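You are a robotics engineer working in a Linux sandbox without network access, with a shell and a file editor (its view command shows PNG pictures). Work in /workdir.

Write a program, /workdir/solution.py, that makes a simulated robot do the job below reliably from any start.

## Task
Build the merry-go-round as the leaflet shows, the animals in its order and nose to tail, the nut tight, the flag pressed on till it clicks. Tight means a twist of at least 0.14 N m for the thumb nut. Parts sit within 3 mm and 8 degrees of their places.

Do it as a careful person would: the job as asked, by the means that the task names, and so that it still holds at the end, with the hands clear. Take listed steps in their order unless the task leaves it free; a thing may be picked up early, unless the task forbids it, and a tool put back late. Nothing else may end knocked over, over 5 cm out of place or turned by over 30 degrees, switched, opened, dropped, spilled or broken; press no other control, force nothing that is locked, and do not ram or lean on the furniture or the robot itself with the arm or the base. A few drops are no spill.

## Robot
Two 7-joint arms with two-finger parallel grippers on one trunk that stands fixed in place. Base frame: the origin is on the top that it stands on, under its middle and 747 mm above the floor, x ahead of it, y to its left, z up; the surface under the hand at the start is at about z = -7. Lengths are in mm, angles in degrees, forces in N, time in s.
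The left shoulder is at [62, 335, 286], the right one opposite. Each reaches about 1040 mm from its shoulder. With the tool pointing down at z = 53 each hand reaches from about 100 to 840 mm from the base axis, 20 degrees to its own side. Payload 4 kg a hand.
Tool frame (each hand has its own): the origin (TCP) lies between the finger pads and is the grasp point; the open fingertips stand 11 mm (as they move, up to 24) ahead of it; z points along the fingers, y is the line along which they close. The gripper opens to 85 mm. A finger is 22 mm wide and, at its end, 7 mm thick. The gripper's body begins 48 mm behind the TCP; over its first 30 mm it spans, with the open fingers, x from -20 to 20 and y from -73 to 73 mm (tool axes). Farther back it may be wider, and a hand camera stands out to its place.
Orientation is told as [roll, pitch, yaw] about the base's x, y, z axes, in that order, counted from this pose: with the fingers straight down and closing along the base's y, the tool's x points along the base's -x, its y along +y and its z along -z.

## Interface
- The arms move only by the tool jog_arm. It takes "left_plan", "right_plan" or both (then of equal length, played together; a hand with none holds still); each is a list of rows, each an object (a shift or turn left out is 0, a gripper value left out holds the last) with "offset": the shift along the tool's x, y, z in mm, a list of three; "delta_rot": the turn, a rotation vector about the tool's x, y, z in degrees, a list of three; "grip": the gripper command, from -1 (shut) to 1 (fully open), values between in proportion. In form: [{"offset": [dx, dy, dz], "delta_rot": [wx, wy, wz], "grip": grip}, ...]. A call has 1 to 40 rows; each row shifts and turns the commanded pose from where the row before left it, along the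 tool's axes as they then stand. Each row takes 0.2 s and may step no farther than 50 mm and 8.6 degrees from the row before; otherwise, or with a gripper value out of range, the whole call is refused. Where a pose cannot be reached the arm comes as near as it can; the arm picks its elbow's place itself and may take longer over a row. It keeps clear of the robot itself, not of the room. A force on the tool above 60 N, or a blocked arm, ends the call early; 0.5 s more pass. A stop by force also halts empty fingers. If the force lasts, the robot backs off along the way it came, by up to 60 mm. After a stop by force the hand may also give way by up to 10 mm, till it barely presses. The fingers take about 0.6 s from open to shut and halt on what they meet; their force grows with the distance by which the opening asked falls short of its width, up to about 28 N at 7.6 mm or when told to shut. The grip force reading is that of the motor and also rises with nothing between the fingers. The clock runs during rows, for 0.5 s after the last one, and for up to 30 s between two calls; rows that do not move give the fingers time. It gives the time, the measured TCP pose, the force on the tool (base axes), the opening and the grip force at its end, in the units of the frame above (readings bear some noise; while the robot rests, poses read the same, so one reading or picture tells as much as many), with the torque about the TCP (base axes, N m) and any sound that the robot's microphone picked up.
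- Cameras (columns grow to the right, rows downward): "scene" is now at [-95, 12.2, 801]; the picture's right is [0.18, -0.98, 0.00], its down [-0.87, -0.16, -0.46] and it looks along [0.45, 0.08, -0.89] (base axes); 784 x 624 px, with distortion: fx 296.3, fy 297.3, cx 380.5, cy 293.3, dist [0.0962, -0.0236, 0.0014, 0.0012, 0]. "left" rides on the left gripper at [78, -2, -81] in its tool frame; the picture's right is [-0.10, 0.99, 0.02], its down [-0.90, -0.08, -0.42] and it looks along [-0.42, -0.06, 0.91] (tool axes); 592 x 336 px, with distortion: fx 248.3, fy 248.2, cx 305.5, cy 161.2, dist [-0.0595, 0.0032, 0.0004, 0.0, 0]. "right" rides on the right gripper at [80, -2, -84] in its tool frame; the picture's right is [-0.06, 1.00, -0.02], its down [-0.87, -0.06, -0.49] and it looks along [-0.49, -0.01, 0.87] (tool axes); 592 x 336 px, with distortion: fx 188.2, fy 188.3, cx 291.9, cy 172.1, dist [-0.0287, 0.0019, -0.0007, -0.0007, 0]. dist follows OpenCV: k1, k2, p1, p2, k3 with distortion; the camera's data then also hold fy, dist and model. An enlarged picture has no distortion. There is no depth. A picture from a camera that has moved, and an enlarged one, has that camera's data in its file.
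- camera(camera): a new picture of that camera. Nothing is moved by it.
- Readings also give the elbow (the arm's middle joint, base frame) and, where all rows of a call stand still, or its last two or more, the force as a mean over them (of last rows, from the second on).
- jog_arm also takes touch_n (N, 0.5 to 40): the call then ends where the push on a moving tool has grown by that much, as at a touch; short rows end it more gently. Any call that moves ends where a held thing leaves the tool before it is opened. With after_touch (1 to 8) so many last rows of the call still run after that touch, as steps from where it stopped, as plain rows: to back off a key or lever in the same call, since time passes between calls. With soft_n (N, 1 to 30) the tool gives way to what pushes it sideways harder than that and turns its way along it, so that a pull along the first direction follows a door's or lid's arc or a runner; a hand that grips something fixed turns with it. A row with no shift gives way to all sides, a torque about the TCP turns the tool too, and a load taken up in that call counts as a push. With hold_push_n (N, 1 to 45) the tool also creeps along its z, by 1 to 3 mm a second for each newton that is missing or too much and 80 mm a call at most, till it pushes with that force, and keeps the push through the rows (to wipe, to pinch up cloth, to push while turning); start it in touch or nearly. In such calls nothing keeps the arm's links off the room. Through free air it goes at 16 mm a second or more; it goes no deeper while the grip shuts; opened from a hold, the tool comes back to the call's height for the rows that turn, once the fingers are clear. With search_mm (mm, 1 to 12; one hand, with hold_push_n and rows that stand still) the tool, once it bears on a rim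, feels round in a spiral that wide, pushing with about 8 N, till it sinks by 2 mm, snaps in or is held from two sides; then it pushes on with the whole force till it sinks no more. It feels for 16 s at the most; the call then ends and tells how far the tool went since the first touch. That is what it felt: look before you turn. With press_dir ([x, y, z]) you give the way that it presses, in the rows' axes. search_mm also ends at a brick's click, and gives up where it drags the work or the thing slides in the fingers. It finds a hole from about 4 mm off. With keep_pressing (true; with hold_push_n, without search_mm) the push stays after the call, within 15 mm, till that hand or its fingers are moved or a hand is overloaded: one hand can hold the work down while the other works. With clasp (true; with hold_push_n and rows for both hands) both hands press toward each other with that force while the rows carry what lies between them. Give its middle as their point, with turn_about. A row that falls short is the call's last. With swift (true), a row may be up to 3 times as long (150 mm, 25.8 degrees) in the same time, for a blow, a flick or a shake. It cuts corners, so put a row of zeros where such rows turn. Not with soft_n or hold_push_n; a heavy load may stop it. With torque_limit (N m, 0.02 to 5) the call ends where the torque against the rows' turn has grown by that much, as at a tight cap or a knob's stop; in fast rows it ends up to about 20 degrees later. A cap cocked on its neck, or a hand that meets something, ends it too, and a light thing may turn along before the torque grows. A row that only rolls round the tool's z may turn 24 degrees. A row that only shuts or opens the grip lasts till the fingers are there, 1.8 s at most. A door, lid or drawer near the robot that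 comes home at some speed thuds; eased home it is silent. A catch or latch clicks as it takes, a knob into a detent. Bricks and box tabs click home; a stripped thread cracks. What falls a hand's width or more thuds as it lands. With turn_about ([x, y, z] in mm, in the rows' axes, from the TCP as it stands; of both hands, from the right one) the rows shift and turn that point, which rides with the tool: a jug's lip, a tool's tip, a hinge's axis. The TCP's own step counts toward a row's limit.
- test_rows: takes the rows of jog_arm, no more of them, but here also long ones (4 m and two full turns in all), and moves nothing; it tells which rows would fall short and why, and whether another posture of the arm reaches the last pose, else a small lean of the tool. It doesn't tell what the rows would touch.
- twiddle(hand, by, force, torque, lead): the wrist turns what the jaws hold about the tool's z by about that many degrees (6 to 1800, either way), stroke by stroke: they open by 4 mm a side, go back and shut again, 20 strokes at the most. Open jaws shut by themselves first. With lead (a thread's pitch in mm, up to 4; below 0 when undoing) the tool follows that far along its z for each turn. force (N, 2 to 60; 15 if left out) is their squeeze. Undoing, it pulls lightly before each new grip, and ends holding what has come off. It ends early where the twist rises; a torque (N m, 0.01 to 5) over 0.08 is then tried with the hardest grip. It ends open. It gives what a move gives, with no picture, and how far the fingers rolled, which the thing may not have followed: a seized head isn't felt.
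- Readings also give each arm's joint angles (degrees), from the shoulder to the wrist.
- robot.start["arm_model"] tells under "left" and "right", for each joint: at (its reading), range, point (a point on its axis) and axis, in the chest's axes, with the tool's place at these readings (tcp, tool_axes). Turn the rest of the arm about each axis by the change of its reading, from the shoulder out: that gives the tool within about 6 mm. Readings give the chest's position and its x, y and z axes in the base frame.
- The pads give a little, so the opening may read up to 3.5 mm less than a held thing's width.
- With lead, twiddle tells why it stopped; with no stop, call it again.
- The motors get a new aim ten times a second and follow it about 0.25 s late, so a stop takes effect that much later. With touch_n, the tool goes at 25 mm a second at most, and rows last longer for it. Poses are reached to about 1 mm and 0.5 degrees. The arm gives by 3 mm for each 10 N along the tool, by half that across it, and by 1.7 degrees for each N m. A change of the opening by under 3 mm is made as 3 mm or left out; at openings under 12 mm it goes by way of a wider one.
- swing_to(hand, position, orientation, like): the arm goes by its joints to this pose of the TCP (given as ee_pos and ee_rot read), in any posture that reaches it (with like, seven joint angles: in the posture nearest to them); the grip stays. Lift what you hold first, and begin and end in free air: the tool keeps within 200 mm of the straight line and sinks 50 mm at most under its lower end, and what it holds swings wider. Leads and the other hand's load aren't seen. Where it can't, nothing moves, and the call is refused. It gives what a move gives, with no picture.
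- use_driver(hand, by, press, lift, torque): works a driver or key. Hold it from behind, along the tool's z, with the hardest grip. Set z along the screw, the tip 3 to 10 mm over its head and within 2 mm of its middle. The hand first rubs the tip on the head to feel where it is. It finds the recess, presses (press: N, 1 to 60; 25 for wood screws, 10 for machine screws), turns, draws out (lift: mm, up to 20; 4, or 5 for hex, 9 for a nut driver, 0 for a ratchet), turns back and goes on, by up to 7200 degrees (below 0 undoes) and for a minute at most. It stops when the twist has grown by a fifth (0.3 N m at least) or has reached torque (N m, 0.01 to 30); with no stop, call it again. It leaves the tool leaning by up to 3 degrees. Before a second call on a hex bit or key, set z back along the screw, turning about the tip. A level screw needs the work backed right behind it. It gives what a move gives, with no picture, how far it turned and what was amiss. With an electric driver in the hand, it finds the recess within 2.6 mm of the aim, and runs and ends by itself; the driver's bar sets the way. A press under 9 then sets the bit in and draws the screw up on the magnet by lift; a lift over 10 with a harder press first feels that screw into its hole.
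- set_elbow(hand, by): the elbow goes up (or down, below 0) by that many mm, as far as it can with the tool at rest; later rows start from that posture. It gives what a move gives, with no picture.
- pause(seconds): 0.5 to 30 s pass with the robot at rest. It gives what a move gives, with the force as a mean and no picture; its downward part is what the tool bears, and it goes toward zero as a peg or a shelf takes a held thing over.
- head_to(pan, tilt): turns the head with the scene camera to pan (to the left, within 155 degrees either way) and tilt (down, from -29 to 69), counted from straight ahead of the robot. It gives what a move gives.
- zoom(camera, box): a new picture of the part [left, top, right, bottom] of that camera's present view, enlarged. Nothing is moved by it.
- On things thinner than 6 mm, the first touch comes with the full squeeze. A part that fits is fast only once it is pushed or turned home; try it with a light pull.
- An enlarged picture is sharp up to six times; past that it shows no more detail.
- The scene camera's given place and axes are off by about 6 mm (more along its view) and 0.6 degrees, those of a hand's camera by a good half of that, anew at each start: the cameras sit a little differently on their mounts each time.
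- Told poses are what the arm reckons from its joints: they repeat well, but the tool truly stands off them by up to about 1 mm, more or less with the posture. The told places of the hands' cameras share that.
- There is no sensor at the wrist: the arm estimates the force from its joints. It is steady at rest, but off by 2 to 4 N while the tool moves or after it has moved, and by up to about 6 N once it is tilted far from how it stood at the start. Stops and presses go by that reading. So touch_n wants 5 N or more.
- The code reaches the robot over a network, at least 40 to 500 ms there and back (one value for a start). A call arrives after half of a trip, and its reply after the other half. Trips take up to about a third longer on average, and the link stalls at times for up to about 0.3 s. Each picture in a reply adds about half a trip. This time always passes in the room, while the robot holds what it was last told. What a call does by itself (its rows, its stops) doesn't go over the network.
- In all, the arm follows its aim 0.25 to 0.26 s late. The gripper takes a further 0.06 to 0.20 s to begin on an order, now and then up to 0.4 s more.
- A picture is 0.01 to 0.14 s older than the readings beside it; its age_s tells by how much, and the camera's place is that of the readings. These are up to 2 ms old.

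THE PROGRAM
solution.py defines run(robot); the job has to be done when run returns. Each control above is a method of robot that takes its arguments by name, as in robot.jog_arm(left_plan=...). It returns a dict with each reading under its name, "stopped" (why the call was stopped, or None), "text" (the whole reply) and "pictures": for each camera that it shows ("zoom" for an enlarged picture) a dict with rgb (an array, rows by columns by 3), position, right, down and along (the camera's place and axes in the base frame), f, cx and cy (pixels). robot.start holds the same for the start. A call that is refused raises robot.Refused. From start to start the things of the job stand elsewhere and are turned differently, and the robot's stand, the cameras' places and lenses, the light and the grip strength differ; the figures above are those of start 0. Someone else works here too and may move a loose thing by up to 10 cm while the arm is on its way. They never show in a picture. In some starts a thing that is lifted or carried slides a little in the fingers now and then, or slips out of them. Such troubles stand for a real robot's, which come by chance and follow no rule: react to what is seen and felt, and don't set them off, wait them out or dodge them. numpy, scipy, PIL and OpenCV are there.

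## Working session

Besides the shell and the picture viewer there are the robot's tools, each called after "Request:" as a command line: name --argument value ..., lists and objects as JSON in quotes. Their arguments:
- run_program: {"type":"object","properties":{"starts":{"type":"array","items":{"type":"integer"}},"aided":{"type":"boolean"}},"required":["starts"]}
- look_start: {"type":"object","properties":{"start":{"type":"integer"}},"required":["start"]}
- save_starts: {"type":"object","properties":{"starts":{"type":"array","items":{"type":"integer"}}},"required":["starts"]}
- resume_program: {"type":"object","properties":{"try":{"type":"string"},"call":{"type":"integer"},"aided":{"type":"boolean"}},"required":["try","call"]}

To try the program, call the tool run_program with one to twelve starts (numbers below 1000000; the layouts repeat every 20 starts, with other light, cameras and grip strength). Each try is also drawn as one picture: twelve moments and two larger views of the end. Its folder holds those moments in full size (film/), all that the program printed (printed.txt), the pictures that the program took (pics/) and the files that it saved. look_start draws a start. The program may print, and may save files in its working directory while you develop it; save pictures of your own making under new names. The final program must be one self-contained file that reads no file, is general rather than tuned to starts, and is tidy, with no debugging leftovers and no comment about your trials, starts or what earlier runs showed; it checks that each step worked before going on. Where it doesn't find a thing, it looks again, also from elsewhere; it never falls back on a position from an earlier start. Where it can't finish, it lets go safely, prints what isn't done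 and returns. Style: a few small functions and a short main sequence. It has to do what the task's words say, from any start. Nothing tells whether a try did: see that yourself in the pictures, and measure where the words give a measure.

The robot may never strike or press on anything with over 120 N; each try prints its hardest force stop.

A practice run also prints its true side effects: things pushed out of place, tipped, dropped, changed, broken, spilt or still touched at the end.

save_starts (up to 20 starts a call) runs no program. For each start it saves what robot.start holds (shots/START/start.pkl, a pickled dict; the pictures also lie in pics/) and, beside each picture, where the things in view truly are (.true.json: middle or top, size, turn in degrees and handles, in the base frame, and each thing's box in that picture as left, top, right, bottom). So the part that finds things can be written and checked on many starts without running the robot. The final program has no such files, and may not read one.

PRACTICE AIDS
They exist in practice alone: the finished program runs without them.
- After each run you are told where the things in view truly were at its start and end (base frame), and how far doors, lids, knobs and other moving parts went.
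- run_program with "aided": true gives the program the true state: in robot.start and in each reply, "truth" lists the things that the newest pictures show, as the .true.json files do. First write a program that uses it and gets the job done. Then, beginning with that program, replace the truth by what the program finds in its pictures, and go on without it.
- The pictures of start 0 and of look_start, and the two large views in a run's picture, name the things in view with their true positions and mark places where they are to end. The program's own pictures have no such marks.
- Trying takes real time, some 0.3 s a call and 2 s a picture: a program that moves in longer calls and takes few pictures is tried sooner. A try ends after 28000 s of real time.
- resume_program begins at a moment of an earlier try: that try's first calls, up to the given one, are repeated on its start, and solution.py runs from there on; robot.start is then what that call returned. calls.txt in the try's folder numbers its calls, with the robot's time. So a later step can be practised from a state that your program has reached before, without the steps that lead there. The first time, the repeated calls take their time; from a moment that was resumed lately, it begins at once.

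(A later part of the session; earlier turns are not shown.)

Request:
run_program --starts '[69,70,71,72,73,74,75,76,77,78,79,80]'

```text
start 69: the program ran to its end; ended at 2157 s after 998 calls; force stops 0; side effects: none; picture: runs/049_start69/film.png
truly, at the start (base frame, mm): merry-go-round base middle [258.0, 95.0, 75.0], turned -97.0 degrees; round deck middle [227.0, 518.0, 15.0], turned 47.0 degrees; cone roof middle [317.0, 321.0, 17.0], turned -144.0 degrees; wooden horse middle [375.0, -137.0, 29.0], turned 171.0 degrees; wooden elephant middle [385.0, -66.0, 26.0], turned 171.0 degrees; wooden parrot middle [363.0, -208.0, 28.0], turned -9.0 degrees; wooden fish middle [354.0, -280.0, 28.0], turned 171.0 degrees; brass collar middle [341.0, -42.0, 12.0], turned 57.0 degrees; wooden column middle [289.0, -102.0, 29.0], turned -59.0 degrees; wooden flag middle [203.0, -238.0, -1.0], turned 103.0 degrees; printed napkin middle [578.0, -311.0, 25.0], its own corners [[614.0, -287.0, 0.0], [597.0, -384.0, 6.0], [496.0, -265.0, 37.0], [569.0, -227.0, -7.0]], 18% lying open; leaflet middle [539.0, 74.0, 125.0], turned -89.0 degrees; plywood rack middle [329.0, -166.0, 0.0], turned -99.0 degrees; plywood board middle [295.0, 375.0, -4.0], turned -87.0 degrees; yellow t-shirt middle [534.0, 496.0, 28.0], its own corners (two of the hem, then the upper outer ends) [[613.0, 503.0, -2.0], [541.0, 492.0, -2.0], [480.0, 592.0, -3.0], [592.0, 421.0, -3.0]], the middle of its top edge [449.0, 515.0, 1.0], 20% lying open; plastic tub middle [536.0, 505.0, 35.0], turned -88.0 degrees
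truly, at the end (base frame, mm): merry-go-round base middle [258.0, 95.0, 75.0], turned -97.0 degrees; round deck middle [258.0, 95.0, 38.0], turned 148.0 degrees; cone roof middle [258.0, 95.0, 114.0], turned -145.0 degrees; wooden horse middle [214.0, 122.0, 56.0], turned -122.0 degrees; wooden elephant middle [233.0, 50.0, 53.0], turned -32.0 degrees; wooden parrot middle [302.0, 67.0, 55.0], turned 58.0 degrees; wooden fish middle [286.0, 138.0, 55.0], turned 148.0 degrees; brass collar middle [258.0, 95.0, 18.0], turned 41.0 degrees; wooden column middle [259.0, 95.0, 75.0], turned -56.0 degrees; thumb nut middle [258.0, 95.0, 138.0], turned 88.0 degrees; wooden flag middle [253.0, 91.0, 171.0], turned -144.0 degrees; plywood rack middle [329.0, -167.0, 0.0], turned -99.0 degrees; plywood board middle [295.0, 375.0, -4.0], turned -87.0 degrees; yellow t-shirt middle [534.0, 496.0, 28.0], its own corners (two of the hem, then the upper outer ends) [[613.0, 503.0, -2.0], [541.0, 492.0, -2.0], [480.0, 592.0, -3.0], [592.0, 421.0, -3.0]], the middle of its top edge [449.0, 515.0, 1.0], 20% lying open; plastic tub middle [536.0, 505.0, 35.0], turned -88.0 degrees; printed napkin middle [578.0, -311.0, 25.0], its own corners [[614.0, -287.0, 0.0], [597.0, -384.0, 6.0], [496.0, -265.0, 37.0], [569.0, -227.0, -7.0]], 18% lying open
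All done.

start 70: the program ran to its end; ended at 2220 s after 949 calls; force stops 0; side effects: none; picture: runs/049_start70/film.png
truly, at the start (base frame, mm): merry-go-round base middle [266.0, -11.0, 77.0], turned -76.0 degrees; round deck middle [261.0, 181.0, 18.0], turned -75.0 degrees; cone roof middle [233.0, 393.0, 20.0], turned 57.0 degrees; wooden horse middle [375.0, -233.0, 32.0], turned 8.0 degrees; wooden elephant middle [363.0, -163.0, 29.0], turned -170.0 degrees; wooden parrot middle [395.0, -372.0, 31.0], turned -175.0 degrees; wooden fish middle [385.0, -302.0, 31.0], turned 8.0 degrees; brass collar middle [243.0, -333.0, 1.0], turned 113.0 degrees; wooden column middle [286.0, -251.0, 32.0], turned 99.0 degrees; thumb nut middle [283.0, -382.0, 17.0], turned -27.0 degrees; wooden flag middle [188.0, -222.0, 8.0], turned 29.0 degrees; leaflet middle [554.0, -13.0, 129.0], turned -87.0 degrees; printed napkin middle [589.0, -418.0, 29.0], its own corners [[625.0, -393.0, 4.0], [608.0, -490.0, 10.0], [508.0, -371.0, 41.0], [581.0, -334.0, -4.0]], 18% lying open; plywood rack middle [340.0, -273.0, 3.0], turned -82.0 degrees; yellow t-shirt middle [547.0, 389.0, 32.0], its own corners (two of the hem, then the upper outer ends) [[626.0, 397.0, 2.0], [554.0, 386.0, 1.0], [494.0, 486.0, 1.0], [604.0, 315.0, 1.0]], the middle of its top edge [462.0, 409.0, 5.0], 20% lying open
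truly, at the end (base frame, mm): merry-go-round base middle [266.0, -11.0, 77.0], turned -76.0 degrees; round deck middle [267.0, -10.0, 40.0], turned -10.0 degrees; cone roof middle [267.0, -11.0, 115.0], turned 77.0 degrees; wooden horse middle [316.0, -19.0, 58.0], turned 80.0 degrees; wooden parrot middle [217.0, 0.0, 57.0], turned -101.0 degrees; wooden fish middle [257.0, -59.0, 57.0], turned -10.0 degrees; thumb nut middle [266.0, -11.0, 138.0], turned -24.0 degrees; wooden flag middle [261.0, -14.0, 170.0], turned -150.0 degrees; plywood rack middle [340.0, -273.0, 3.0], turned -82.0 degrees; plywood board middle [304.0, 272.0, 0.0], turned -89.0 degrees; yellow t-shirt middle [547.0, 389.0, 32.0], its own corners (two of the hem, then the upper outer ends) [[626.0, 397.0, 2.0], [554.0, 386.0, 1.0], [494.0, 486.0, 1.0], [604.0, 315.0, 1.0]], the middle of its top edge [462.0, 409.0, 5.0], 20% lying open; plastic tub middle [549.0, 399.0, 40.0], turned -88.0 degrees; printed napkin middle [589.0, -418.0, 29.0], its own corners [[625.0, -393.0, 4.0], [608.0, -490.0, 10.0], [508.0, -371.0, 41.0], [581.0, -334.0, -4.0]], 18% lying open; leaflet middle [554.0, -13.0, 129.0], turned -87.0 degrees
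All done.

start 71: the program ran to its end; ended at 2178 s after 896 calls; force stops 0; side effects: none; picture: runs/049_start71/film.png
truly, at the start (base frame, mm): merry-go-round base middle [257.0, -89.0, 66.0], turned -98.0 degrees; round deck middle [335.0, 155.0, 11.0], turned 132.0 degrees; cone roof middle [245.0, 347.0, 13.0], turned 57.0 degrees; wooden horse middle [372.0, -300.0, 24.0], turned -2.0 degrees; wooden elephant middle [369.0, -234.0, 22.0], turned -180.0 degrees; wooden parrot middle [371.0, -366.0, 23.0], turned 0.0 degrees; wooden fish middle [373.0, -432.0, 23.0], turned 177.0 degrees; brass collar middle [427.0, -131.0, -5.0], turned -15.0 degrees; wooden column middle [290.0, -324.0, 24.0], turned 177.0 degrees; thumb nut middle [205.0, -424.0, -3.0], turned 99.0 degrees; wooden flag middle [212.0, -235.0, 0.0], turned 138.0 degrees; leaflet middle [565.0, -53.0, 123.0], turned -88.0 degrees; printed napkin middle [592.0, -474.0, 23.0], its own corners [[629.0, -451.0, -2.0], [609.0, -548.0, 4.0], [512.0, -426.0, 35.0], [586.0, -390.0, -9.0]], 18% lying open; plywood board middle [333.0, 226.0, -6.0], turned -89.0 degrees; plywood rack middle [334.0, -333.0, -3.0], turned -90.0 degrees
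truly, at the end (base frame, mm): merry-go-round base middle [257.0, -89.0, 66.0], turned -99.0 degrees; round deck middle [257.0, -89.0, 32.0], turned -21.0 degrees; cone roof middle [257.0, -89.0, 102.0], turned 95.0 degrees; wooden horse middle [213.0, -73.0, 49.0], turned -111.0 degrees; wooden elephant middle [242.0, -134.0, 46.0], turned -21.0 degrees; wooden parrot middle [300.0, -107.0, 48.0], turned 68.0 degrees; wooden fish middle [274.0, -46.0, 48.0], turned 158.0 degrees; brass collar middle [257.0, -89.0, 14.0], turned -138.0 degrees; wooden column middle [257.0, -89.0, 66.0], turned 158.0 degrees; thumb nut middle [257.0, -89.0, 124.0], turned -113.0 degrees; wooden flag middle [252.0, -92.0, 154.0], turned -143.0 degrees; plywood board middle [333.0, 226.0, -6.0], turned -89.0 degrees; plywood rack middle [334.0, -333.0, -3.0], turned -90.0 degrees; yellow t-shirt middle [571.0, 333.0, 26.0], its own corners (two of the hem, then the upper outer ends) [[650.0, 339.0, -4.0], [578.0, 330.0, -4.0], [521.0, 431.0, -5.0], [627.0, 257.0, -5.0]], the middle of its top edge [487.0, 355.0, -1.0], 20% lying open; printed napkin middle [592.0, -474.0, 23.0], its own corners [[629.0, -451.0, -2.0], [609.0, -548.0, 4.0], [512.0, -426.0, 35.0], [586.0, -390.0, -9.0]], 18% lying open; plastic tub middle [574.0, 343.0, 34.0], turned -89.0 degrees
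Trying again: the deck slipped out of the fingers.
All done.

start 72: the program ran to its end; ended at 4180 s after 1194 calls; force stops 0; side effects: none; picture: runs/049_start72/film.png
truly, at the start (base frame, mm): merry-go-round base middle [280.0, 71.0, 81.0], turned -86.0 degrees; round deck middle [349.0, 458.0, 17.0], turned 91.0 degrees; cone roof middle [341.0, 264.0, 20.0], turned 111.0 degrees; wooden horse middle [392.0, -224.0, 33.0], turned -175.0 degrees; wooden elephant middle [387.0, -74.0, 30.0], turned -179.0 degrees; wooden parrot middle [396.0, -299.0, 32.0], turned 175.0 degrees; wooden fish middle [392.0, -149.0, 32.0], turned -179.0 degrees; brass collar middle [419.0, -119.0, 15.0], turned 6.0 degrees; wooden column middle [304.0, -134.0, 33.0], turned -131.0 degrees; thumb nut middle [366.0, -358.0, 2.0], turned -174.0 degrees; wooden flag middle [431.0, -67.0, 9.0], turned -99.0 degrees; leaflet middle [574.0, 78.0, 127.0], turned -89.0 degrees; plywood rack middle [350.0, -187.0, 2.0], turned -89.0 degrees; plywood board middle [361.0, 357.0, -1.0], turned -86.0 degrees; yellow t-shirt middle [578.0, 478.0, 31.0], its own corners (two of the hem, then the upper outer ends) [[657.0, 485.0, 0.0], [585.0, 475.0, 0.0], [527.0, 576.0, 0.0], [634.0, 403.0, 0.0]], the middle of its top edge [494.0, 500.0, 4.0], 20% lying open; printed napkin middle [606.0, -329.0, 27.0], its own corners [[643.0, -305.0, 2.0], [623.0, -402.0, 8.0], [525.0, -281.0, 39.0], [599.0, -245.0, -5.0]], 18% lying open
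truly, at the end (base frame, mm): merry-go-round base middle [280.0, 70.0, 81.0], turned -87.0 degrees; round deck middle [280.0, 70.0, 42.0], turned -10.0 degrees; cone roof middle [341.0, 264.0, 20.0], turned 111.0 degrees; wooden horse middle [394.0, 153.0, 0.0], turned -127.0 degrees; wooden elephant middle [333.0, 64.0, 58.0], turned 80.0 degrees; wooden parrot middle [396.0, -299.0, 32.0], turned 175.0 degrees; wooden fish middle [391.0, -148.0, 32.0], turned -179.0 degrees; brass collar middle [280.0, 70.0, 22.0], turned -74.0 degrees; wooden column middle [304.0, -134.0, 33.0], turned -131.0 degrees; thumb nut middle [366.0, -358.0, 2.0], turned -174.0 degrees; wooden flag middle [431.0, -67.0, 9.0], turned -100.0 degrees; plywood rack middle [349.0, -187.0, 2.0], turned -89.0 degrees; plywood board middle [361.0, 357.0, -1.0], turned -86.0 degrees; yellow t-shirt middle [578.0, 478.0, 31.0], its own corners (two of the hem, then the upper outer ends) [[657.0, 485.0, 0.0], [585.0, 475.0, 0.0], [527.0, 576.0, 0.0], [634.0, 403.0, 0.0]], the middle of its top edge [494.0, 500.0, 4.0], 20% lying open; plastic tub middle [581.0, 488.0, 41.0], turned -89.0 degrees; printed napkin middle [606.0, -329.0, 27.0], its own corners [[643.0, -305.0, 2.0], [623.0, -402.0, 8.0], [525.0, -281.0, 39.0], [599.0, -245.0, -5.0]], 18% lying open
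Trying again: the fingers missed the collar.
Trying again: not found: deck.
Trying again: not found: deck.
Trying again: the deck is no longer where it was.
Trying again: not found: deck.
Trying again: the parrot cannot be taken as it lies.
Trying again: the parrot cannot be taken as it lies.
Trying again: the parrot cannot be taken as it lies.
Trying again: the parrot cannot be taken as it lies.
Trying again: the parrot cannot be taken as it lies.
Trying again: the parrot cannot be taken as it lies.
Trying again: the parrot cannot be taken as it lies.
Trying again: the parrot cannot be taken as it lies.
Trying again: the parrot cannot be taken as it lies.
Trying again: the parrot cannot be taken as it lies.
Trying again: the parrot cannot be taken as it lies.
Trying again: the parrot cannot be taken as it lies.
Trying again: the parrot cannot be taken as it lies.
Trying again: the parrot cannot be taken as it lies.
Trying again: the parrot cannot be taken as it lies.
Trying again: the parrot cannot be taken as it lies.
Not done: mount parrot, mount fish, mount column, mount horse, mount elephant, mount parrot, mount fish, mount roof, mount nut, tighten nut, mount flag, press flag

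start 73: the program ran to its end; ended at 1976 s after 948 calls; force stops 0; side effects: none; picture: runs/049_start73/film.png
truly, at the start (base frame, mm): merry-go-round base middle [286.0, 43.0, 75.0], turned -83.0 degrees; round deck middle [324.0, 430.0, 22.0], turned 152.0 degrees; cone roof middle [299.0, 223.0, 23.0], turned -130.0 degrees; wooden horse middle [406.0, -189.0, 34.0], turned -172.0 degrees; wooden elephant middle [426.0, -318.0, 31.0], turned 8.0 degrees; wooden parrot middle [397.0, -124.0, 32.0], turned 9.0 degrees; wooden fish middle [416.0, -253.0, 32.0], turned -172.0 degrees; brass collar middle [443.0, -30.0, 5.0], turned -101.0 degrees; wooden column middle [350.0, -193.0, 34.0], turned -179.0 degrees; thumb nut middle [500.0, -315.0, 6.0], turned 0.0 degrees; wooden flag middle [298.0, -74.0, 6.0], turned -155.0 degrees; leaflet middle [569.0, 60.0, 133.0], turned -85.0 degrees; plywood rack middle [374.0, -226.0, 6.0], turned -82.0 degrees; printed napkin middle [628.0, -344.0, 33.0], its own corners [[663.0, -317.0, 7.0], [650.0, -415.0, 14.0], [545.0, -302.0, 44.0], [616.0, -260.0, 0.0]], 18% lying open
truly, at the end (base frame, mm): merry-go-round base middle [286.0, 43.0, 75.0], turned -83.0 degrees; round deck middle [286.0, 43.0, 41.0], turned -22.0 degrees; cone roof middle [286.0, 43.0, 110.0], turned -127.0 degrees; wooden horse middle [242.0, 60.0, 58.0], turned -113.0 degrees; wooden elephant middle [270.0, -1.0, 55.0], turned -22.0 degrees; wooden parrot middle [328.0, 24.0, 57.0], turned 68.0 degrees; wooden fish middle [304.0, 86.0, 56.0], turned 158.0 degrees; brass collar middle [285.0, 43.0, 23.0], turned -145.0 degrees; wooden column middle [285.0, 43.0, 75.0], turned -164.0 degrees; thumb nut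 middle [286.0, 43.0, 132.0], turned -29.0 degrees; wooden flag middle [281.0, 41.0, 162.0], turned -159.0 degrees; plywood rack middle [374.0, -226.0, 6.0], turned -82.0 degrees; plywood board middle [333.0, 327.0, 4.0], turned -82.0 degrees; yellow t-shirt middle [546.0, 460.0, 36.0], its own corners (two of the hem, then the upper outer ends) [[625.0, 472.0, 5.0], [553.0, 457.0, 5.0], [489.0, 554.0, 5.0], [608.0, 389.0, 5.0]], the middle of its top edge [461.0, 476.0, 9.0], 20% lying open; plastic tub middle [548.0, 470.0, 44.0], turned -85.0 degrees; printed napkin middle [628.0, -344.0, 33.0], its own corners [[663.0, -317.0, 7.0], [650.0, -415.0, 14.0], [545.0, -302.0, 44.0], [616.0, -260.0, 0.0]], 18% lying open
All done.

start 74: the program ran to its end; ended at 1450 s after 711 calls; force stops 0; side effects: none; picture: runs/049_start74/film.png
truly, at the start (base frame, mm): merry-go-round base middle [244.0, 65.0, 67.0], turned -58.0 degrees; round deck middle [225.0, 473.0, 12.0], turned -134.0 degrees; cone roof middle [256.0, 244.0, 14.0], turned -146.0 degrees; wooden horse middle [323.0, -223.0, 24.0], turned -178.0 degrees; wooden elephant middle [327.0, -289.0, 22.0], turned 2.0 degrees; wooden parrot middle [318.0, -90.0, 23.0], turned 2.0 degrees; wooden fish middle [321.0, -157.0, 23.0], turned 4.0 degrees; brass collar middle [142.0, -197.0, -5.0], turned -30.0 degrees; wooden column middle [232.0, -136.0, 24.0], turned -117.0 degrees; thumb nut middle [145.0, -114.0, -3.0], turned -134.0 degrees; wooden flag middle [416.0, -222.0, 1.0], turned -163.0 degrees; leaflet middle [506.0, 65.0, 123.0], turned -78.0 degrees; printed napkin middle [552.0, -340.0, 23.0], its own corners [[588.0, -315.0, -2.0], [572.0, -412.0, 4.0], [470.0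, -295.0, 35.0], [543.0, -256.0, -9.0]], 18% lying open; plywood rack middle [284.0, -191.0, -3.0], turned -88.0 degrees
truly, at the end (base frame, mm): merry-go-round base middle [244.0, 65.0, 67.0], turned -58.0 degrees; round deck middle [244.0, 64.0, 32.0], turned -16.0 degrees; cone roof middle [256.0, 244.0, 14.0], turned -146.0 degrees; wooden horse middle [198.0, 77.0, 49.0], turned -107.0 degrees; wooden elephant middle [391.0, -328.0, -5.0], turned 110.0 degrees; wooden parrot middle [318.0, -90.0, 23.0], turned 2.0 degrees; wooden fish middle [321.0, -157.0, 23.0], turned 4.0 degrees; wooden column middle [232.0, -136.0, 24.0], turned -117.0 degrees; thumb nut middle [145.0, -114.0, -3.0], turned -134.0 degrees; wooden flag middle [416.0, -222.0, 1.0], turned -163.0 degrees; plywood rack middle [284.0, -191.0, -3.0], turned -88.0 degrees; plywood board middle [253.0, 336.0, -6.0], turned -85.0 degrees; yellow t-shirt middle [498.0, 466.0, 26.0], its own corners (two of the hem, then the upper outer ends) [[577.0, 475.0, -4.0], [505.0, 463.0, -5.0], [444.0, 562.0, -5.0], [557.0, 393.0, -5.0]], the middle of its top edge [413.0, 485.0, -1.0], 20% lying open; plastic tub middle [501.0, 476.0, 33.0], turned -87.0 degrees; printed napkin middle [553.0, -337.0, 15.0], its own corners [[584.0, -310.0, -9.0], [571.0, -412.0, 4.0], [476.0, -293.0, 16.0], [554.0, -251.0, -8.0]], 19% lying open; leaflet middle [506.0, 65.0, 123.0], turned -78.0 degrees
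Trying again: the elephant slipped out of the fingers.
Trying again: the elephant is no longer where it was.
Trying again: the elephant is no longer where it was.
Trying again: the elephant is no longer where it was.
Trying again: the elephant is no longer where it was.
Trying again: the elephant is no longer where it was.
Trying again: the elephant is no longer where it was.
Trying again: the elephant is no longer where it was.
Trying again: the elephant is no longer where it was.
Trying again: the elephant is no longer where it was.
Trying again: the elephant is no longer where it was.
Trying again: the elephant is no longer where it was.
Trying again: the elephant is no longer where it was.
Trying again: the elephant is no longer where it was.
Trying again: the elephant is no longer where it was.
Trying again: the elephant is no longer where it was.
Trying again: the elephant is no longer where it was.
Trying again: the elephant is no longer where it was.
Trying again: the elephant is no longer where it was.
Trying again: the elephant is no longer where it was.
Not done: mount elephant, mount parrot, mount fish, mount column, mount horse, mount elephant, mount parrot, mount fish, mount roof, mount nut, tighten nut, mount flag, press flag

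start 75: the program ran to its end; ended at 1864 s after 879 calls; force stops 0; side effects: none; picture: runs/049_start75/film.png
truly, at the start (base frame, mm): merry-go-round base middle [263.0, -51.0, 73.0], turned -99.0 degrees; round deck middle [365.0, 308.0, 17.0], turned -62.0 degrees; cone roof middle [325.0, 138.0, 19.0], turned 141.0 degrees; wooden horse middle [353.0, -324.0, 30.0], turned -175.0 degrees; wooden elephant middle [361.0, -391.0, 27.0], turned 5.0 degrees; wooden parrot middle [341.0, -189.0, 29.0], turned 5.0 degrees; wooden fish middle [347.0, -256.0, 28.0], turned -175.0 degrees; brass collar middle [225.0, -507.0, 0.0], turned 1.0 degrees; wooden column middle [276.0, -266.0, 30.0], turned -162.0 degrees; thumb nut middle [252.0, -318.0, 15.0], turned -76.0 degrees; wooden flag middle [381.0, -365.0, 15.0], turned -69.0 degrees; printed napkin middle [530.0, -474.0, 28.0], its own corners [[569.0, -455.0, 3.0], [537.0, -549.0, 9.0], [456.0, -416.0, 40.0], [534.0, -390.0, -5.0]], 18% lying open; leaflet middle [552.0, -58.0, 128.0], turned -105.0 degrees; plywood rack middle [312.0, -293.0, 2.0], turned -85.0 degrees; plywood board middle [360.0, 244.0, -1.0], turned -87.0 degrees
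truly, at the end (base frame, mm): merry-go-round base middle [262.0, -52.0, 73.0], turned -99.0 degrees; round deck middle [262.0, -52.0, 38.0], turned -12.0 degrees; cone roof middle [262.0, -52.0, 109.0], turned 135.0 degrees; wooden horse middle [215.0, -42.0, 55.0], turned -103.0 degrees; wooden elephant middle [254.0, -99.0, 52.0], turned -13.0 degrees; wooden parrot middle [309.0, -63.0, 54.0], turned 78.0 degrees; wooden fish middle [273.0, -5.0, 53.0], turned 168.0 degrees; brass collar middle [262.0, -52.0, 19.0], turned -19.0 degrees; wooden column middle [263.0, -52.0, 72.0], turned 179.0 degrees; thumb nut middle [262.0, -52.0, 131.0], turned -160.0 degrees; wooden flag middle [256.0, -52.0, 162.0], turned -180.0 degrees; plywood board middle [360.0, 244.0, -1.0], turned -87.0 degrees; plywood rack middle [311.0, -293.0, 2.0], turned -85.0 degrees; printed napkin middle [530.0, -474.0, 28.0], its own corners [[569.0, -455.0, 3.0], [537.0, -549.0, 9.0], [456.0, -416.0, 40.0], [534.0, -390.0, -5.0]], 18% lying open; yellow t-shirt middle [607.0, 331.0, 31.0], its own corners (two of the hem, then the upper outer ends) [[687.0, 326.0, 1.0], [614.0, 326.0, 1.0], [569.0, 434.0, 1.0], [654.0, 248.0, 1.0]], the middle of its top edge [526.0, 363.0, 4.0], 20% lying open; plastic tub middle [612.0, 339.0, 44.0], turned -96.0 degrees
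All done.

start 76: the program ran to its end; ended at 2050 s after 897 calls; force stops 0; side effects: none; picture: runs/049_start76/film.png
truly, at the start (base frame, mm): merry-go-round base middle [311.0, 65.0, 69.0], turned -103.0 degrees; round deck middle [344.0, 232.0, 12.0], turned 96.0 degrees; cone roof middle [362.0, 424.0, 14.0], turned -126.0 degrees; wooden horse middle [387.0, -178.0, 25.0], turned 4.0 degrees; wooden elephant middle [380.0, -110.0, 22.0], turned -176.0 degrees; wooden parrot middle [391.0, -245.0, 24.0], turned -176.0 degrees; wooden fish middle [396.0, -313.0, 24.0], turned -176.0 degrees; brass collar middle [228.0, -170.0, -5.0], turned -101.0 degrees; wooden column middle [312.0, -159.0, 25.0], turned -40.0 degrees; thumb nut middle [319.0, -409.0, -3.0], turned -15.0 degrees; wooden flag middle [279.0, -367.0, -3.0], turned 58.0 degrees; leaflet middle [565.0, 70.0, 123.0], turned -96.0 degrees; printed napkin middle [588.0, -359.0, 23.0], its own corners [[626.0, -336.0, -2.0], [602.0, -432.0, 4.0], [510.0, -307.0, 35.0], [585.0, -274.0, -9.0]], 18% lying open; plywood rack middle [350.0, -214.0, -3.0], turned -86.0 degrees; plywood board middle [353.0, 327.0, -6.0], turned -96.0 degrees
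truly, at the end (base frame, mm): merry-go-round base middle [230.0, 68.0, 69.0], turned -102.0 degrees; round deck middle [230.0, 68.0, 33.0], turned 85.0 degrees; cone roof middle [230.0, 68.0, 105.0], turned -166.0 degrees; wooden horse middle [226.0, 20.0, 51.0], turned -5.0 degrees; wooden elephant middle [278.0, 66.0, 48.0], turned 85.0 degrees; wooden parrot middle [236.0, 116.0, 49.0], turned 175.0 degrees; wooden fish middle [182.0, 73.0, 49.0], turned -95.0 degrees; wooden column middle [230.0, 68.0, 68.0], turned -42.0 degrees; thumb nut middle [230.0, 68.0, 128.0], turned -148.0 degrees; wooden flag middle [225.0, 64.0, 159.0], turned -138.0 degrees; plywood rack middle [350.0, -214.0, -3.0], turned -86.0 degrees; plywood board middle [353.0, 327.0, -6.0], turned -96.0 degrees; yellow t-shirt middle [597.0, 449.0, 26.0], its own corners (two of the hem, then the upper outer ends) [[676.0, 452.0, -4.0], [604.0, 446.0, -4.0], [550.0, 549.0, -5.0], [650.0, 371.0, -5.0]], the middle of its top edge [514.0, 474.0, -1.0], 20% lying open; printed napkin middle [588.0, -359.0, 23.0], its own corners [[626.0, -336.0, -2.0], [602.0, -432.0, 4.0], [510.0, -307.0, 35.0], [585.0, -274.0, -9.0]], 18% lying open; plastic tub middle [601.0, 459.0, 33.0], turned -91.0 degrees; leaflet middle [565.0, 70.0, 123.0], turned -96.0 degrees
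All done.

start 77: the program ran to its end; ended at 2050 s after 854 calls; force stops 0; side effects: none; picture: runs/049_start77/film.png
truly, at the start (base frame, mm): merry-go-round base middle [259.0, 101.0, 86.0], turned -84.0 degrees; round deck middle [274.0, 265.0, 22.0], turned 180.0 degrees; cone roof middle [252.0, 580.0, 22.0], turned -180.0 degrees; wooden horse middle [377.0, -119.0, 38.0], turned -175.0 degrees; wooden elephant middle [368.0, -43.0, 35.0], turned -173.0 degrees; wooden parrot middle [384.0, -194.0, 37.0], turned 5.0 degrees; wooden fish middle [393.0, -270.0, 36.0], turned -175.0 degrees; brass collar middle [191.0, -349.0, 4.0], turned 81.0 degrees; wooden column middle [310.0, -115.0, 38.0], turned 125.0 degrees; thumb nut middle [191.0, -69.0, 6.0], turned 163.0 degrees; wooden flag middle [325.0, -5.0, 14.0], turned 34.0 degrees; leaflet middle [552.0, 102.0, 132.0], turned -88.0 degrees; plywood rack middle [338.0, -160.0, 7.0], turned -85.0 degrees; plywood board middle [302.0, 395.0, 3.0], turned -85.0 degrees; printed napkin middle [602.0, -277.0, 32.0], its own corners [[637.0, -251.0, 6.0], [624.0, -349.0, 13.0], [518.0, -235.0, 43.0], [590.0, -194.0, -1.0]], 18% lying open; yellow t-shirt middle [520.0, 527.0, 35.0], its own corners (two of the hem, then the upper outer ends) [[599.0, 538.0, 4.0], [528.0, 524.0, 4.0], [463.0, 620.0, 4.0], [582.0, 455.0, 4.0]], the middle of its top edge [435.0, 542.0, 8.0], 20% lying open
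truly, at the end (base frame, mm): merry-go-round base middle [259.0, 101.0, 86.0], turned -84.0 degrees; round deck middle [259.0, 101.0, 47.0], turned -117.0 degrees; cone roof middle [260.0, 101.0, 127.0], turned 122.0 degrees; wooden horse middle [211.0, 125.0, 66.0], turned -117.0 degrees; wooden elephant middle [237.0, 51.0, 63.0], turned -27.0 degrees; wooden parrot middle [307.0, 75.0, 65.0], turned 63.0 degrees; wooden fish middle [284.0, 148.0, 64.0], turned 152.0 degrees; wooden column middle [259.0, 100.0, 86.0], turned 128.0 degrees; thumb nut middle [259.0, 101.0, 152.0], turned 107.0 degrees; wooden flag middle [258.0, 94.0, 187.0], turned -102.0 degrees; plywood rack middle [338.0, -162.0, 7.0], turned -85.0 degrees; plywood board middle [302.0, 395.0, 3.0], turned -85.0 degrees; yellow t-shirt middle [520.0, 527.0, 35.0], its own corners (two of the hem, then the upper outer ends) [[599.0, 538.0, 4.0], [528.0, 524.0, 4.0], [463.0, 620.0, 4.0], [582.0, 455.0, 4.0]], the middle of its top edge [435.0, 542.0, 8.0], 20% lying open; plastic tub middle [523.0, 536.0, 42.0], turned -85.0 degrees; printed napkin middle [602.0, -277.0, 32.0], its own corners [[637.0, -251.0, 6.0], [624.0, -349.0, 13.0], [518.0, -235.0, 43.0], [590.0, -194.0, -1.0]], 18% lying open; leaflet middle [552.0, 102.0, 132.0], turned -88.0 degrees
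All done.

start 78: the program ran to its end; ended at 2090 s after 988 calls; force stops 0; side effects: none; picture: runs/049_start78/film.png
truly, at the start (base frame, mm): merry-go-round base middle [270.0, 47.0, 69.0], turned -91.0 degrees; round deck middle [382.0, 241.0, 13.0], turned -92.0 degrees; cone roof middle [350.0, 405.0, 15.0], turned -13.0 degrees; wooden horse middle [338.0, -231.0, 26.0], turned 3.0 degrees; wooden elephant middle [323.0, -96.0, 23.0], turned -175.0 degrees; wooden parrot middle [344.0, -299.0, 25.0], turned -175.0 degrees; wooden fish middle [331.0, -164.0, 25.0], turned -175.0 degrees; brass collar middle [232.0, -176.0, 10.0], turned -71.0 degrees; wooden column middle [264.0, -165.0, 26.0], turned -76.0 degrees; thumb nut middle [121.0, -139.0, -3.0], turned 12.0 degrees; wooden flag middle [396.0, -391.0, -2.0], turned 44.0 degrees; leaflet middle [572.0, 10.0, 124.0], turned -98.0 degrees; printed napkin middle [540.0, -394.0, 24.0], its own corners [[579.0, -375.0, -1.0], [546.0, -468.0, 5.0], [466.0, -335.0, 36.0], [545.0, -309.0, -9.0]], 18% lying open; plywood rack middle [296.0, -201.0, -2.0], turned -85.0 degrees; plywood board middle [374.0, 324.0, -5.0], turned -88.0 degrees; yellow t-shirt middle [625.0, 410.0, 27.0], its own corners (two of the hem, then the upper outer ends) [[704.0, 405.0, -3.0], [632.0, 405.0, -3.0], [588.0, 513.0, -3.0], [670.0, 327.0, -3.0]], the middle of its top edge [544.0, 443.0, 0.0], 20% lying open
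truly, at the end (base frame, mm): merry-go-round base middle [270.0, 47.0, 69.0], turned -91.0 degrees; round deck middle [270.0, 47.0, 34.0], turned -146.0 degrees; cone roof middle [270.0, 47.0, 106.0], turned -53.0 degrees; wooden horse middle [298.0, 7.0, 51.0], turned 33.0 degrees; wooden elephant middle [309.0, 76.0, 48.0], turned 124.0 degrees; wooden parrot middle [243.0, 87.0, 50.0], turned -146.0 degrees; wooden fish middle [230.0, 20.0, 50.0], turned -56.0 degrees; brass collar middle [269.0, 46.0, 15.0], turned -112.0 degrees; wooden column middle [270.0, 47.0, 69.0], turned -85.0 degrees; thumb nut middle [270.0, 47.0, 129.0], turned 149.0 degrees; wooden flag middle [265.0, 43.0, 160.0], turned -141.0 degrees; plywood board middle [374.0, 324.0, -5.0], turned -88.0 degrees; plywood rack middle [295.0, -202.0, -2.0], turned -85.0 degrees; printed napkin middle [540.0, -394.0, 24.0], its own corners [[579.0, -375.0, -1.0], [546.0, -468.0, 5.0], [466.0, -335.0, 36.0], [545.0, -309.0, -9.0]], 18% lying open; yellow t-shirt middle [625.0, 410.0, 27.0], its own corners (two of the hem, then the upper outer ends) [[704.0, 405.0, -3.0], [632.0, 405.0, -3.0], [588.0, 513.0, -3.0], [670.0, 327.0, -3.0]], the middle of its top edge [544.0, 443.0, 0.0], 20% lying open; plastic tub middle [629.0, 419.0, 40.0], turned -97.0 degrees
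All done.

start 79: the program ran to its end; ended at 2447 s after 993 calls; force stops 0; side effects: none; picture: runs/049_start79/film.png
truly, at the start (base frame, mm): merry-go-round base middle [258.0, -72.0, 72.0], turned -89.0 degrees; round deck middle [325.0, 136.0, 18.0], turned 116.0 degrees; cone roof middle [342.0, 349.0, 20.0], turned 179.0 degrees; wooden horse middle [320.0, -473.0, 30.0], turned -5.0 degrees; wooden elephant middle [344.0, -279.0, 28.0], turned 172.0 degrees; wooden parrot middle [338.0, -344.0, 29.0], turned 172.0 degrees; wooden fish middle [329.0, -409.0, 29.0], turned 172.0 degrees; brass collar middle [267.0, -200.0, 2.0], turned 5.0 degrees; wooden column middle [276.0, -319.0, 30.0], turned -8.0 degrees; thumb nut middle [334.0, -231.0, 3.0], turned -23.0 degrees; wooden flag middle [177.0, -212.0, 3.0], turned -151.0 degrees; leaflet middle [536.0, -113.0, 129.0], turned -95.0 degrees; plywood board middle [367.0, 195.0, 1.0], turned -97.0 degrees; printed napkin middle [524.0, -525.0, 30.0], its own corners [[563.0, -505.0, 4.0], [531.0, -599.0, 10.0], [450.0, -467.0, 41.0], [528.0, -440.0, -3.0]], 18% lying open; plywood rack middle [296.0, -371.0, 3.0], turned -98.0 degrees; yellow t-shirt middle [600.0, 280.0, 33.0], its own corners (two of the hem, then the upper outer ends) [[680.0, 276.0, 2.0], [607.0, 275.0, 2.0], [562.0, 383.0, 2.0], [647.0, 198.0, 2.0]], the middle of its top edge [519.0, 312.0, 6.0], 20% lying open
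truly, at the end (base frame, mm): merry-go-round base middle [258.0, -72.0, 72.0], turned -89.0 degrees; round deck middle [259.0, -73.0, 38.0], turned -13.0 degrees; cone roof middle [258.0, -72.0, 107.0], turned -173.0 degrees; wooden horse middle [213.0, -62.0, 55.0], turned -103.0 degrees; wooden elephant middle [250.0, -118.0, 52.0], turned -13.0 degrees; wooden parrot middle [304.0, -84.0, 54.0], turned 77.0 degrees; wooden fish middle [270.0, -27.0, 53.0], turned 167.0 degrees; brass collar middle [259.0, -72.0, 20.0], turned -93.0 degrees; wooden column middle [258.0, -72.0, 72.0], turned 5.0 degrees; thumb nut middle [258.0, -72.0, 129.0], turned -97.0 degrees; wooden flag middle [253.0, -74.0, 159.0], turned -165.0 degrees; plywood board middle [367.0, 195.0, 1.0], turned -97.0 degrees; plywood rack middle [292.0, -372.0, 3.0], turned -96.0 degrees; printed napkin middle [524.0, -525.0, 30.0], its own corners [[563.0, -505.0, 4.0], [531.0, -599.0, 10.0], [450.0, -467.0, 41.0], [528.0, -440.0, -3.0]], 18% lying open; yellow t-shirt middle [600.0, 280.0, 33.0], its own corners (two of the hem, then the upper outer ends) [[680.0, 276.0, 2.0], [607.0, 275.0, 2.0], [562.0, 383.0, 2.0], [647.0, 198.0, 2.0]], the middle of its top edge [519.0, 312.0, 6.0], 20% lying open; plastic tub middle [604.0, 289.0, 44.0], turned -96.0 degrees
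Trying again: the elephant cannot be taken as it lies.
All done.

start 80: the program ran to its end; ended at 1637 s after 788 calls; force stops 0; side effects: none; picture: runs/049_start80/film.png
truly, at the start (base frame, mm): merry-go-round base middle [280.0, 15.0, 70.0], turned -97.0 degrees; round deck middle [336.0, 220.0, 14.0], turned -119.0 degrees; cone roof middle [217.0, 384.0, 14.0], turned 86.0 degrees; wooden horse middle [354.0, -213.0, 27.0], turned -166.0 degrees; wooden elephant middle [388.0, -343.0, 24.0], turned 14.0 degrees; wooden parrot middle [337.0, -148.0, 26.0], turned 14.0 degrees; wooden fish middle [370.0, -278.0, 26.0], turned -166.0 degrees; brass collar middle [233.0, -339.0, -3.0], turned 114.0 degrees; wooden column middle [274.0, -202.0, 27.0], turned 136.0 degrees; thumb nut middle [384.0, -117.0, -1.0], turned 167.0 degrees; wooden flag middle [459.0, -226.0, -1.0], turned 67.0 degrees; leaflet middle [581.0, -15.0, 125.0], turned -91.0 degrees; printed napkin middle [594.0, -407.0, 25.0], its own corners [[632.0, -385.0, 0.0], [607.0, -481.0, 6.0], [516.0, -355.0, 37.0], [592.0, -323.0, -7.0]], 18% lying open; plywood rack middle [325.0, -255.0, -1.0], turned -76.0 degrees
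truly, at the end (base frame, mm): merry-go-round base middle [280.0, 15.0, 70.0], turned -97.0 degrees; round deck middle [279.0, 15.0, 35.0], turned -25.0 degrees; cone roof middle [280.0, 14.0, 106.0], turned 95.0 degrees; wooden horse middle [236.0, 35.0, 52.0], turned -115.0 degrees; wooden elephant middle [261.0, -30.0, 49.0], turned -25.0 degrees; wooden parrot middle [323.0, -6.0, 51.0], turned 64.0 degrees; wooden fish middle [300.0, 58.0, 51.0], turned 155.0 degrees; thumb nut middle [280.0, 15.0, 128.0], turned -11.0 degrees; wooden flag middle [274.0, 13.0, 159.0], turned -164.0 degrees; plywood board middle [334.0, 300.0, -4.0], turned -84.0 degrees; plywood rack middle [325.0, -255.0, -1.0], turned -77.0 degrees; yellow t-shirt middle [609.0, 401.0, 28.0], its own corners (two of the hem, then the upper outer ends) [[688.0, 403.0, -2.0], [616.0, 397.0, -2.0], [563.0, 501.0, -2.0], [661.0, 322.0, -2.0]], the middle of its top edge [526.0, 426.0, 2.0], 20% lying open; printed napkin middle [594.0, -407.0, 25.0], its own corners [[632.0, -385.0, 0.0], [607.0, -481.0, 6.0], [516.0, -355.0, 37.0], [592.0, -323.0, -7.0]], 18% lying open; plastic tub middle [612.0, 410.0, 38.0], turned -92.0 degrees; leaflet middle [581.0, -15.0, 125.0], turned -91.0 degrees
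All done.
```

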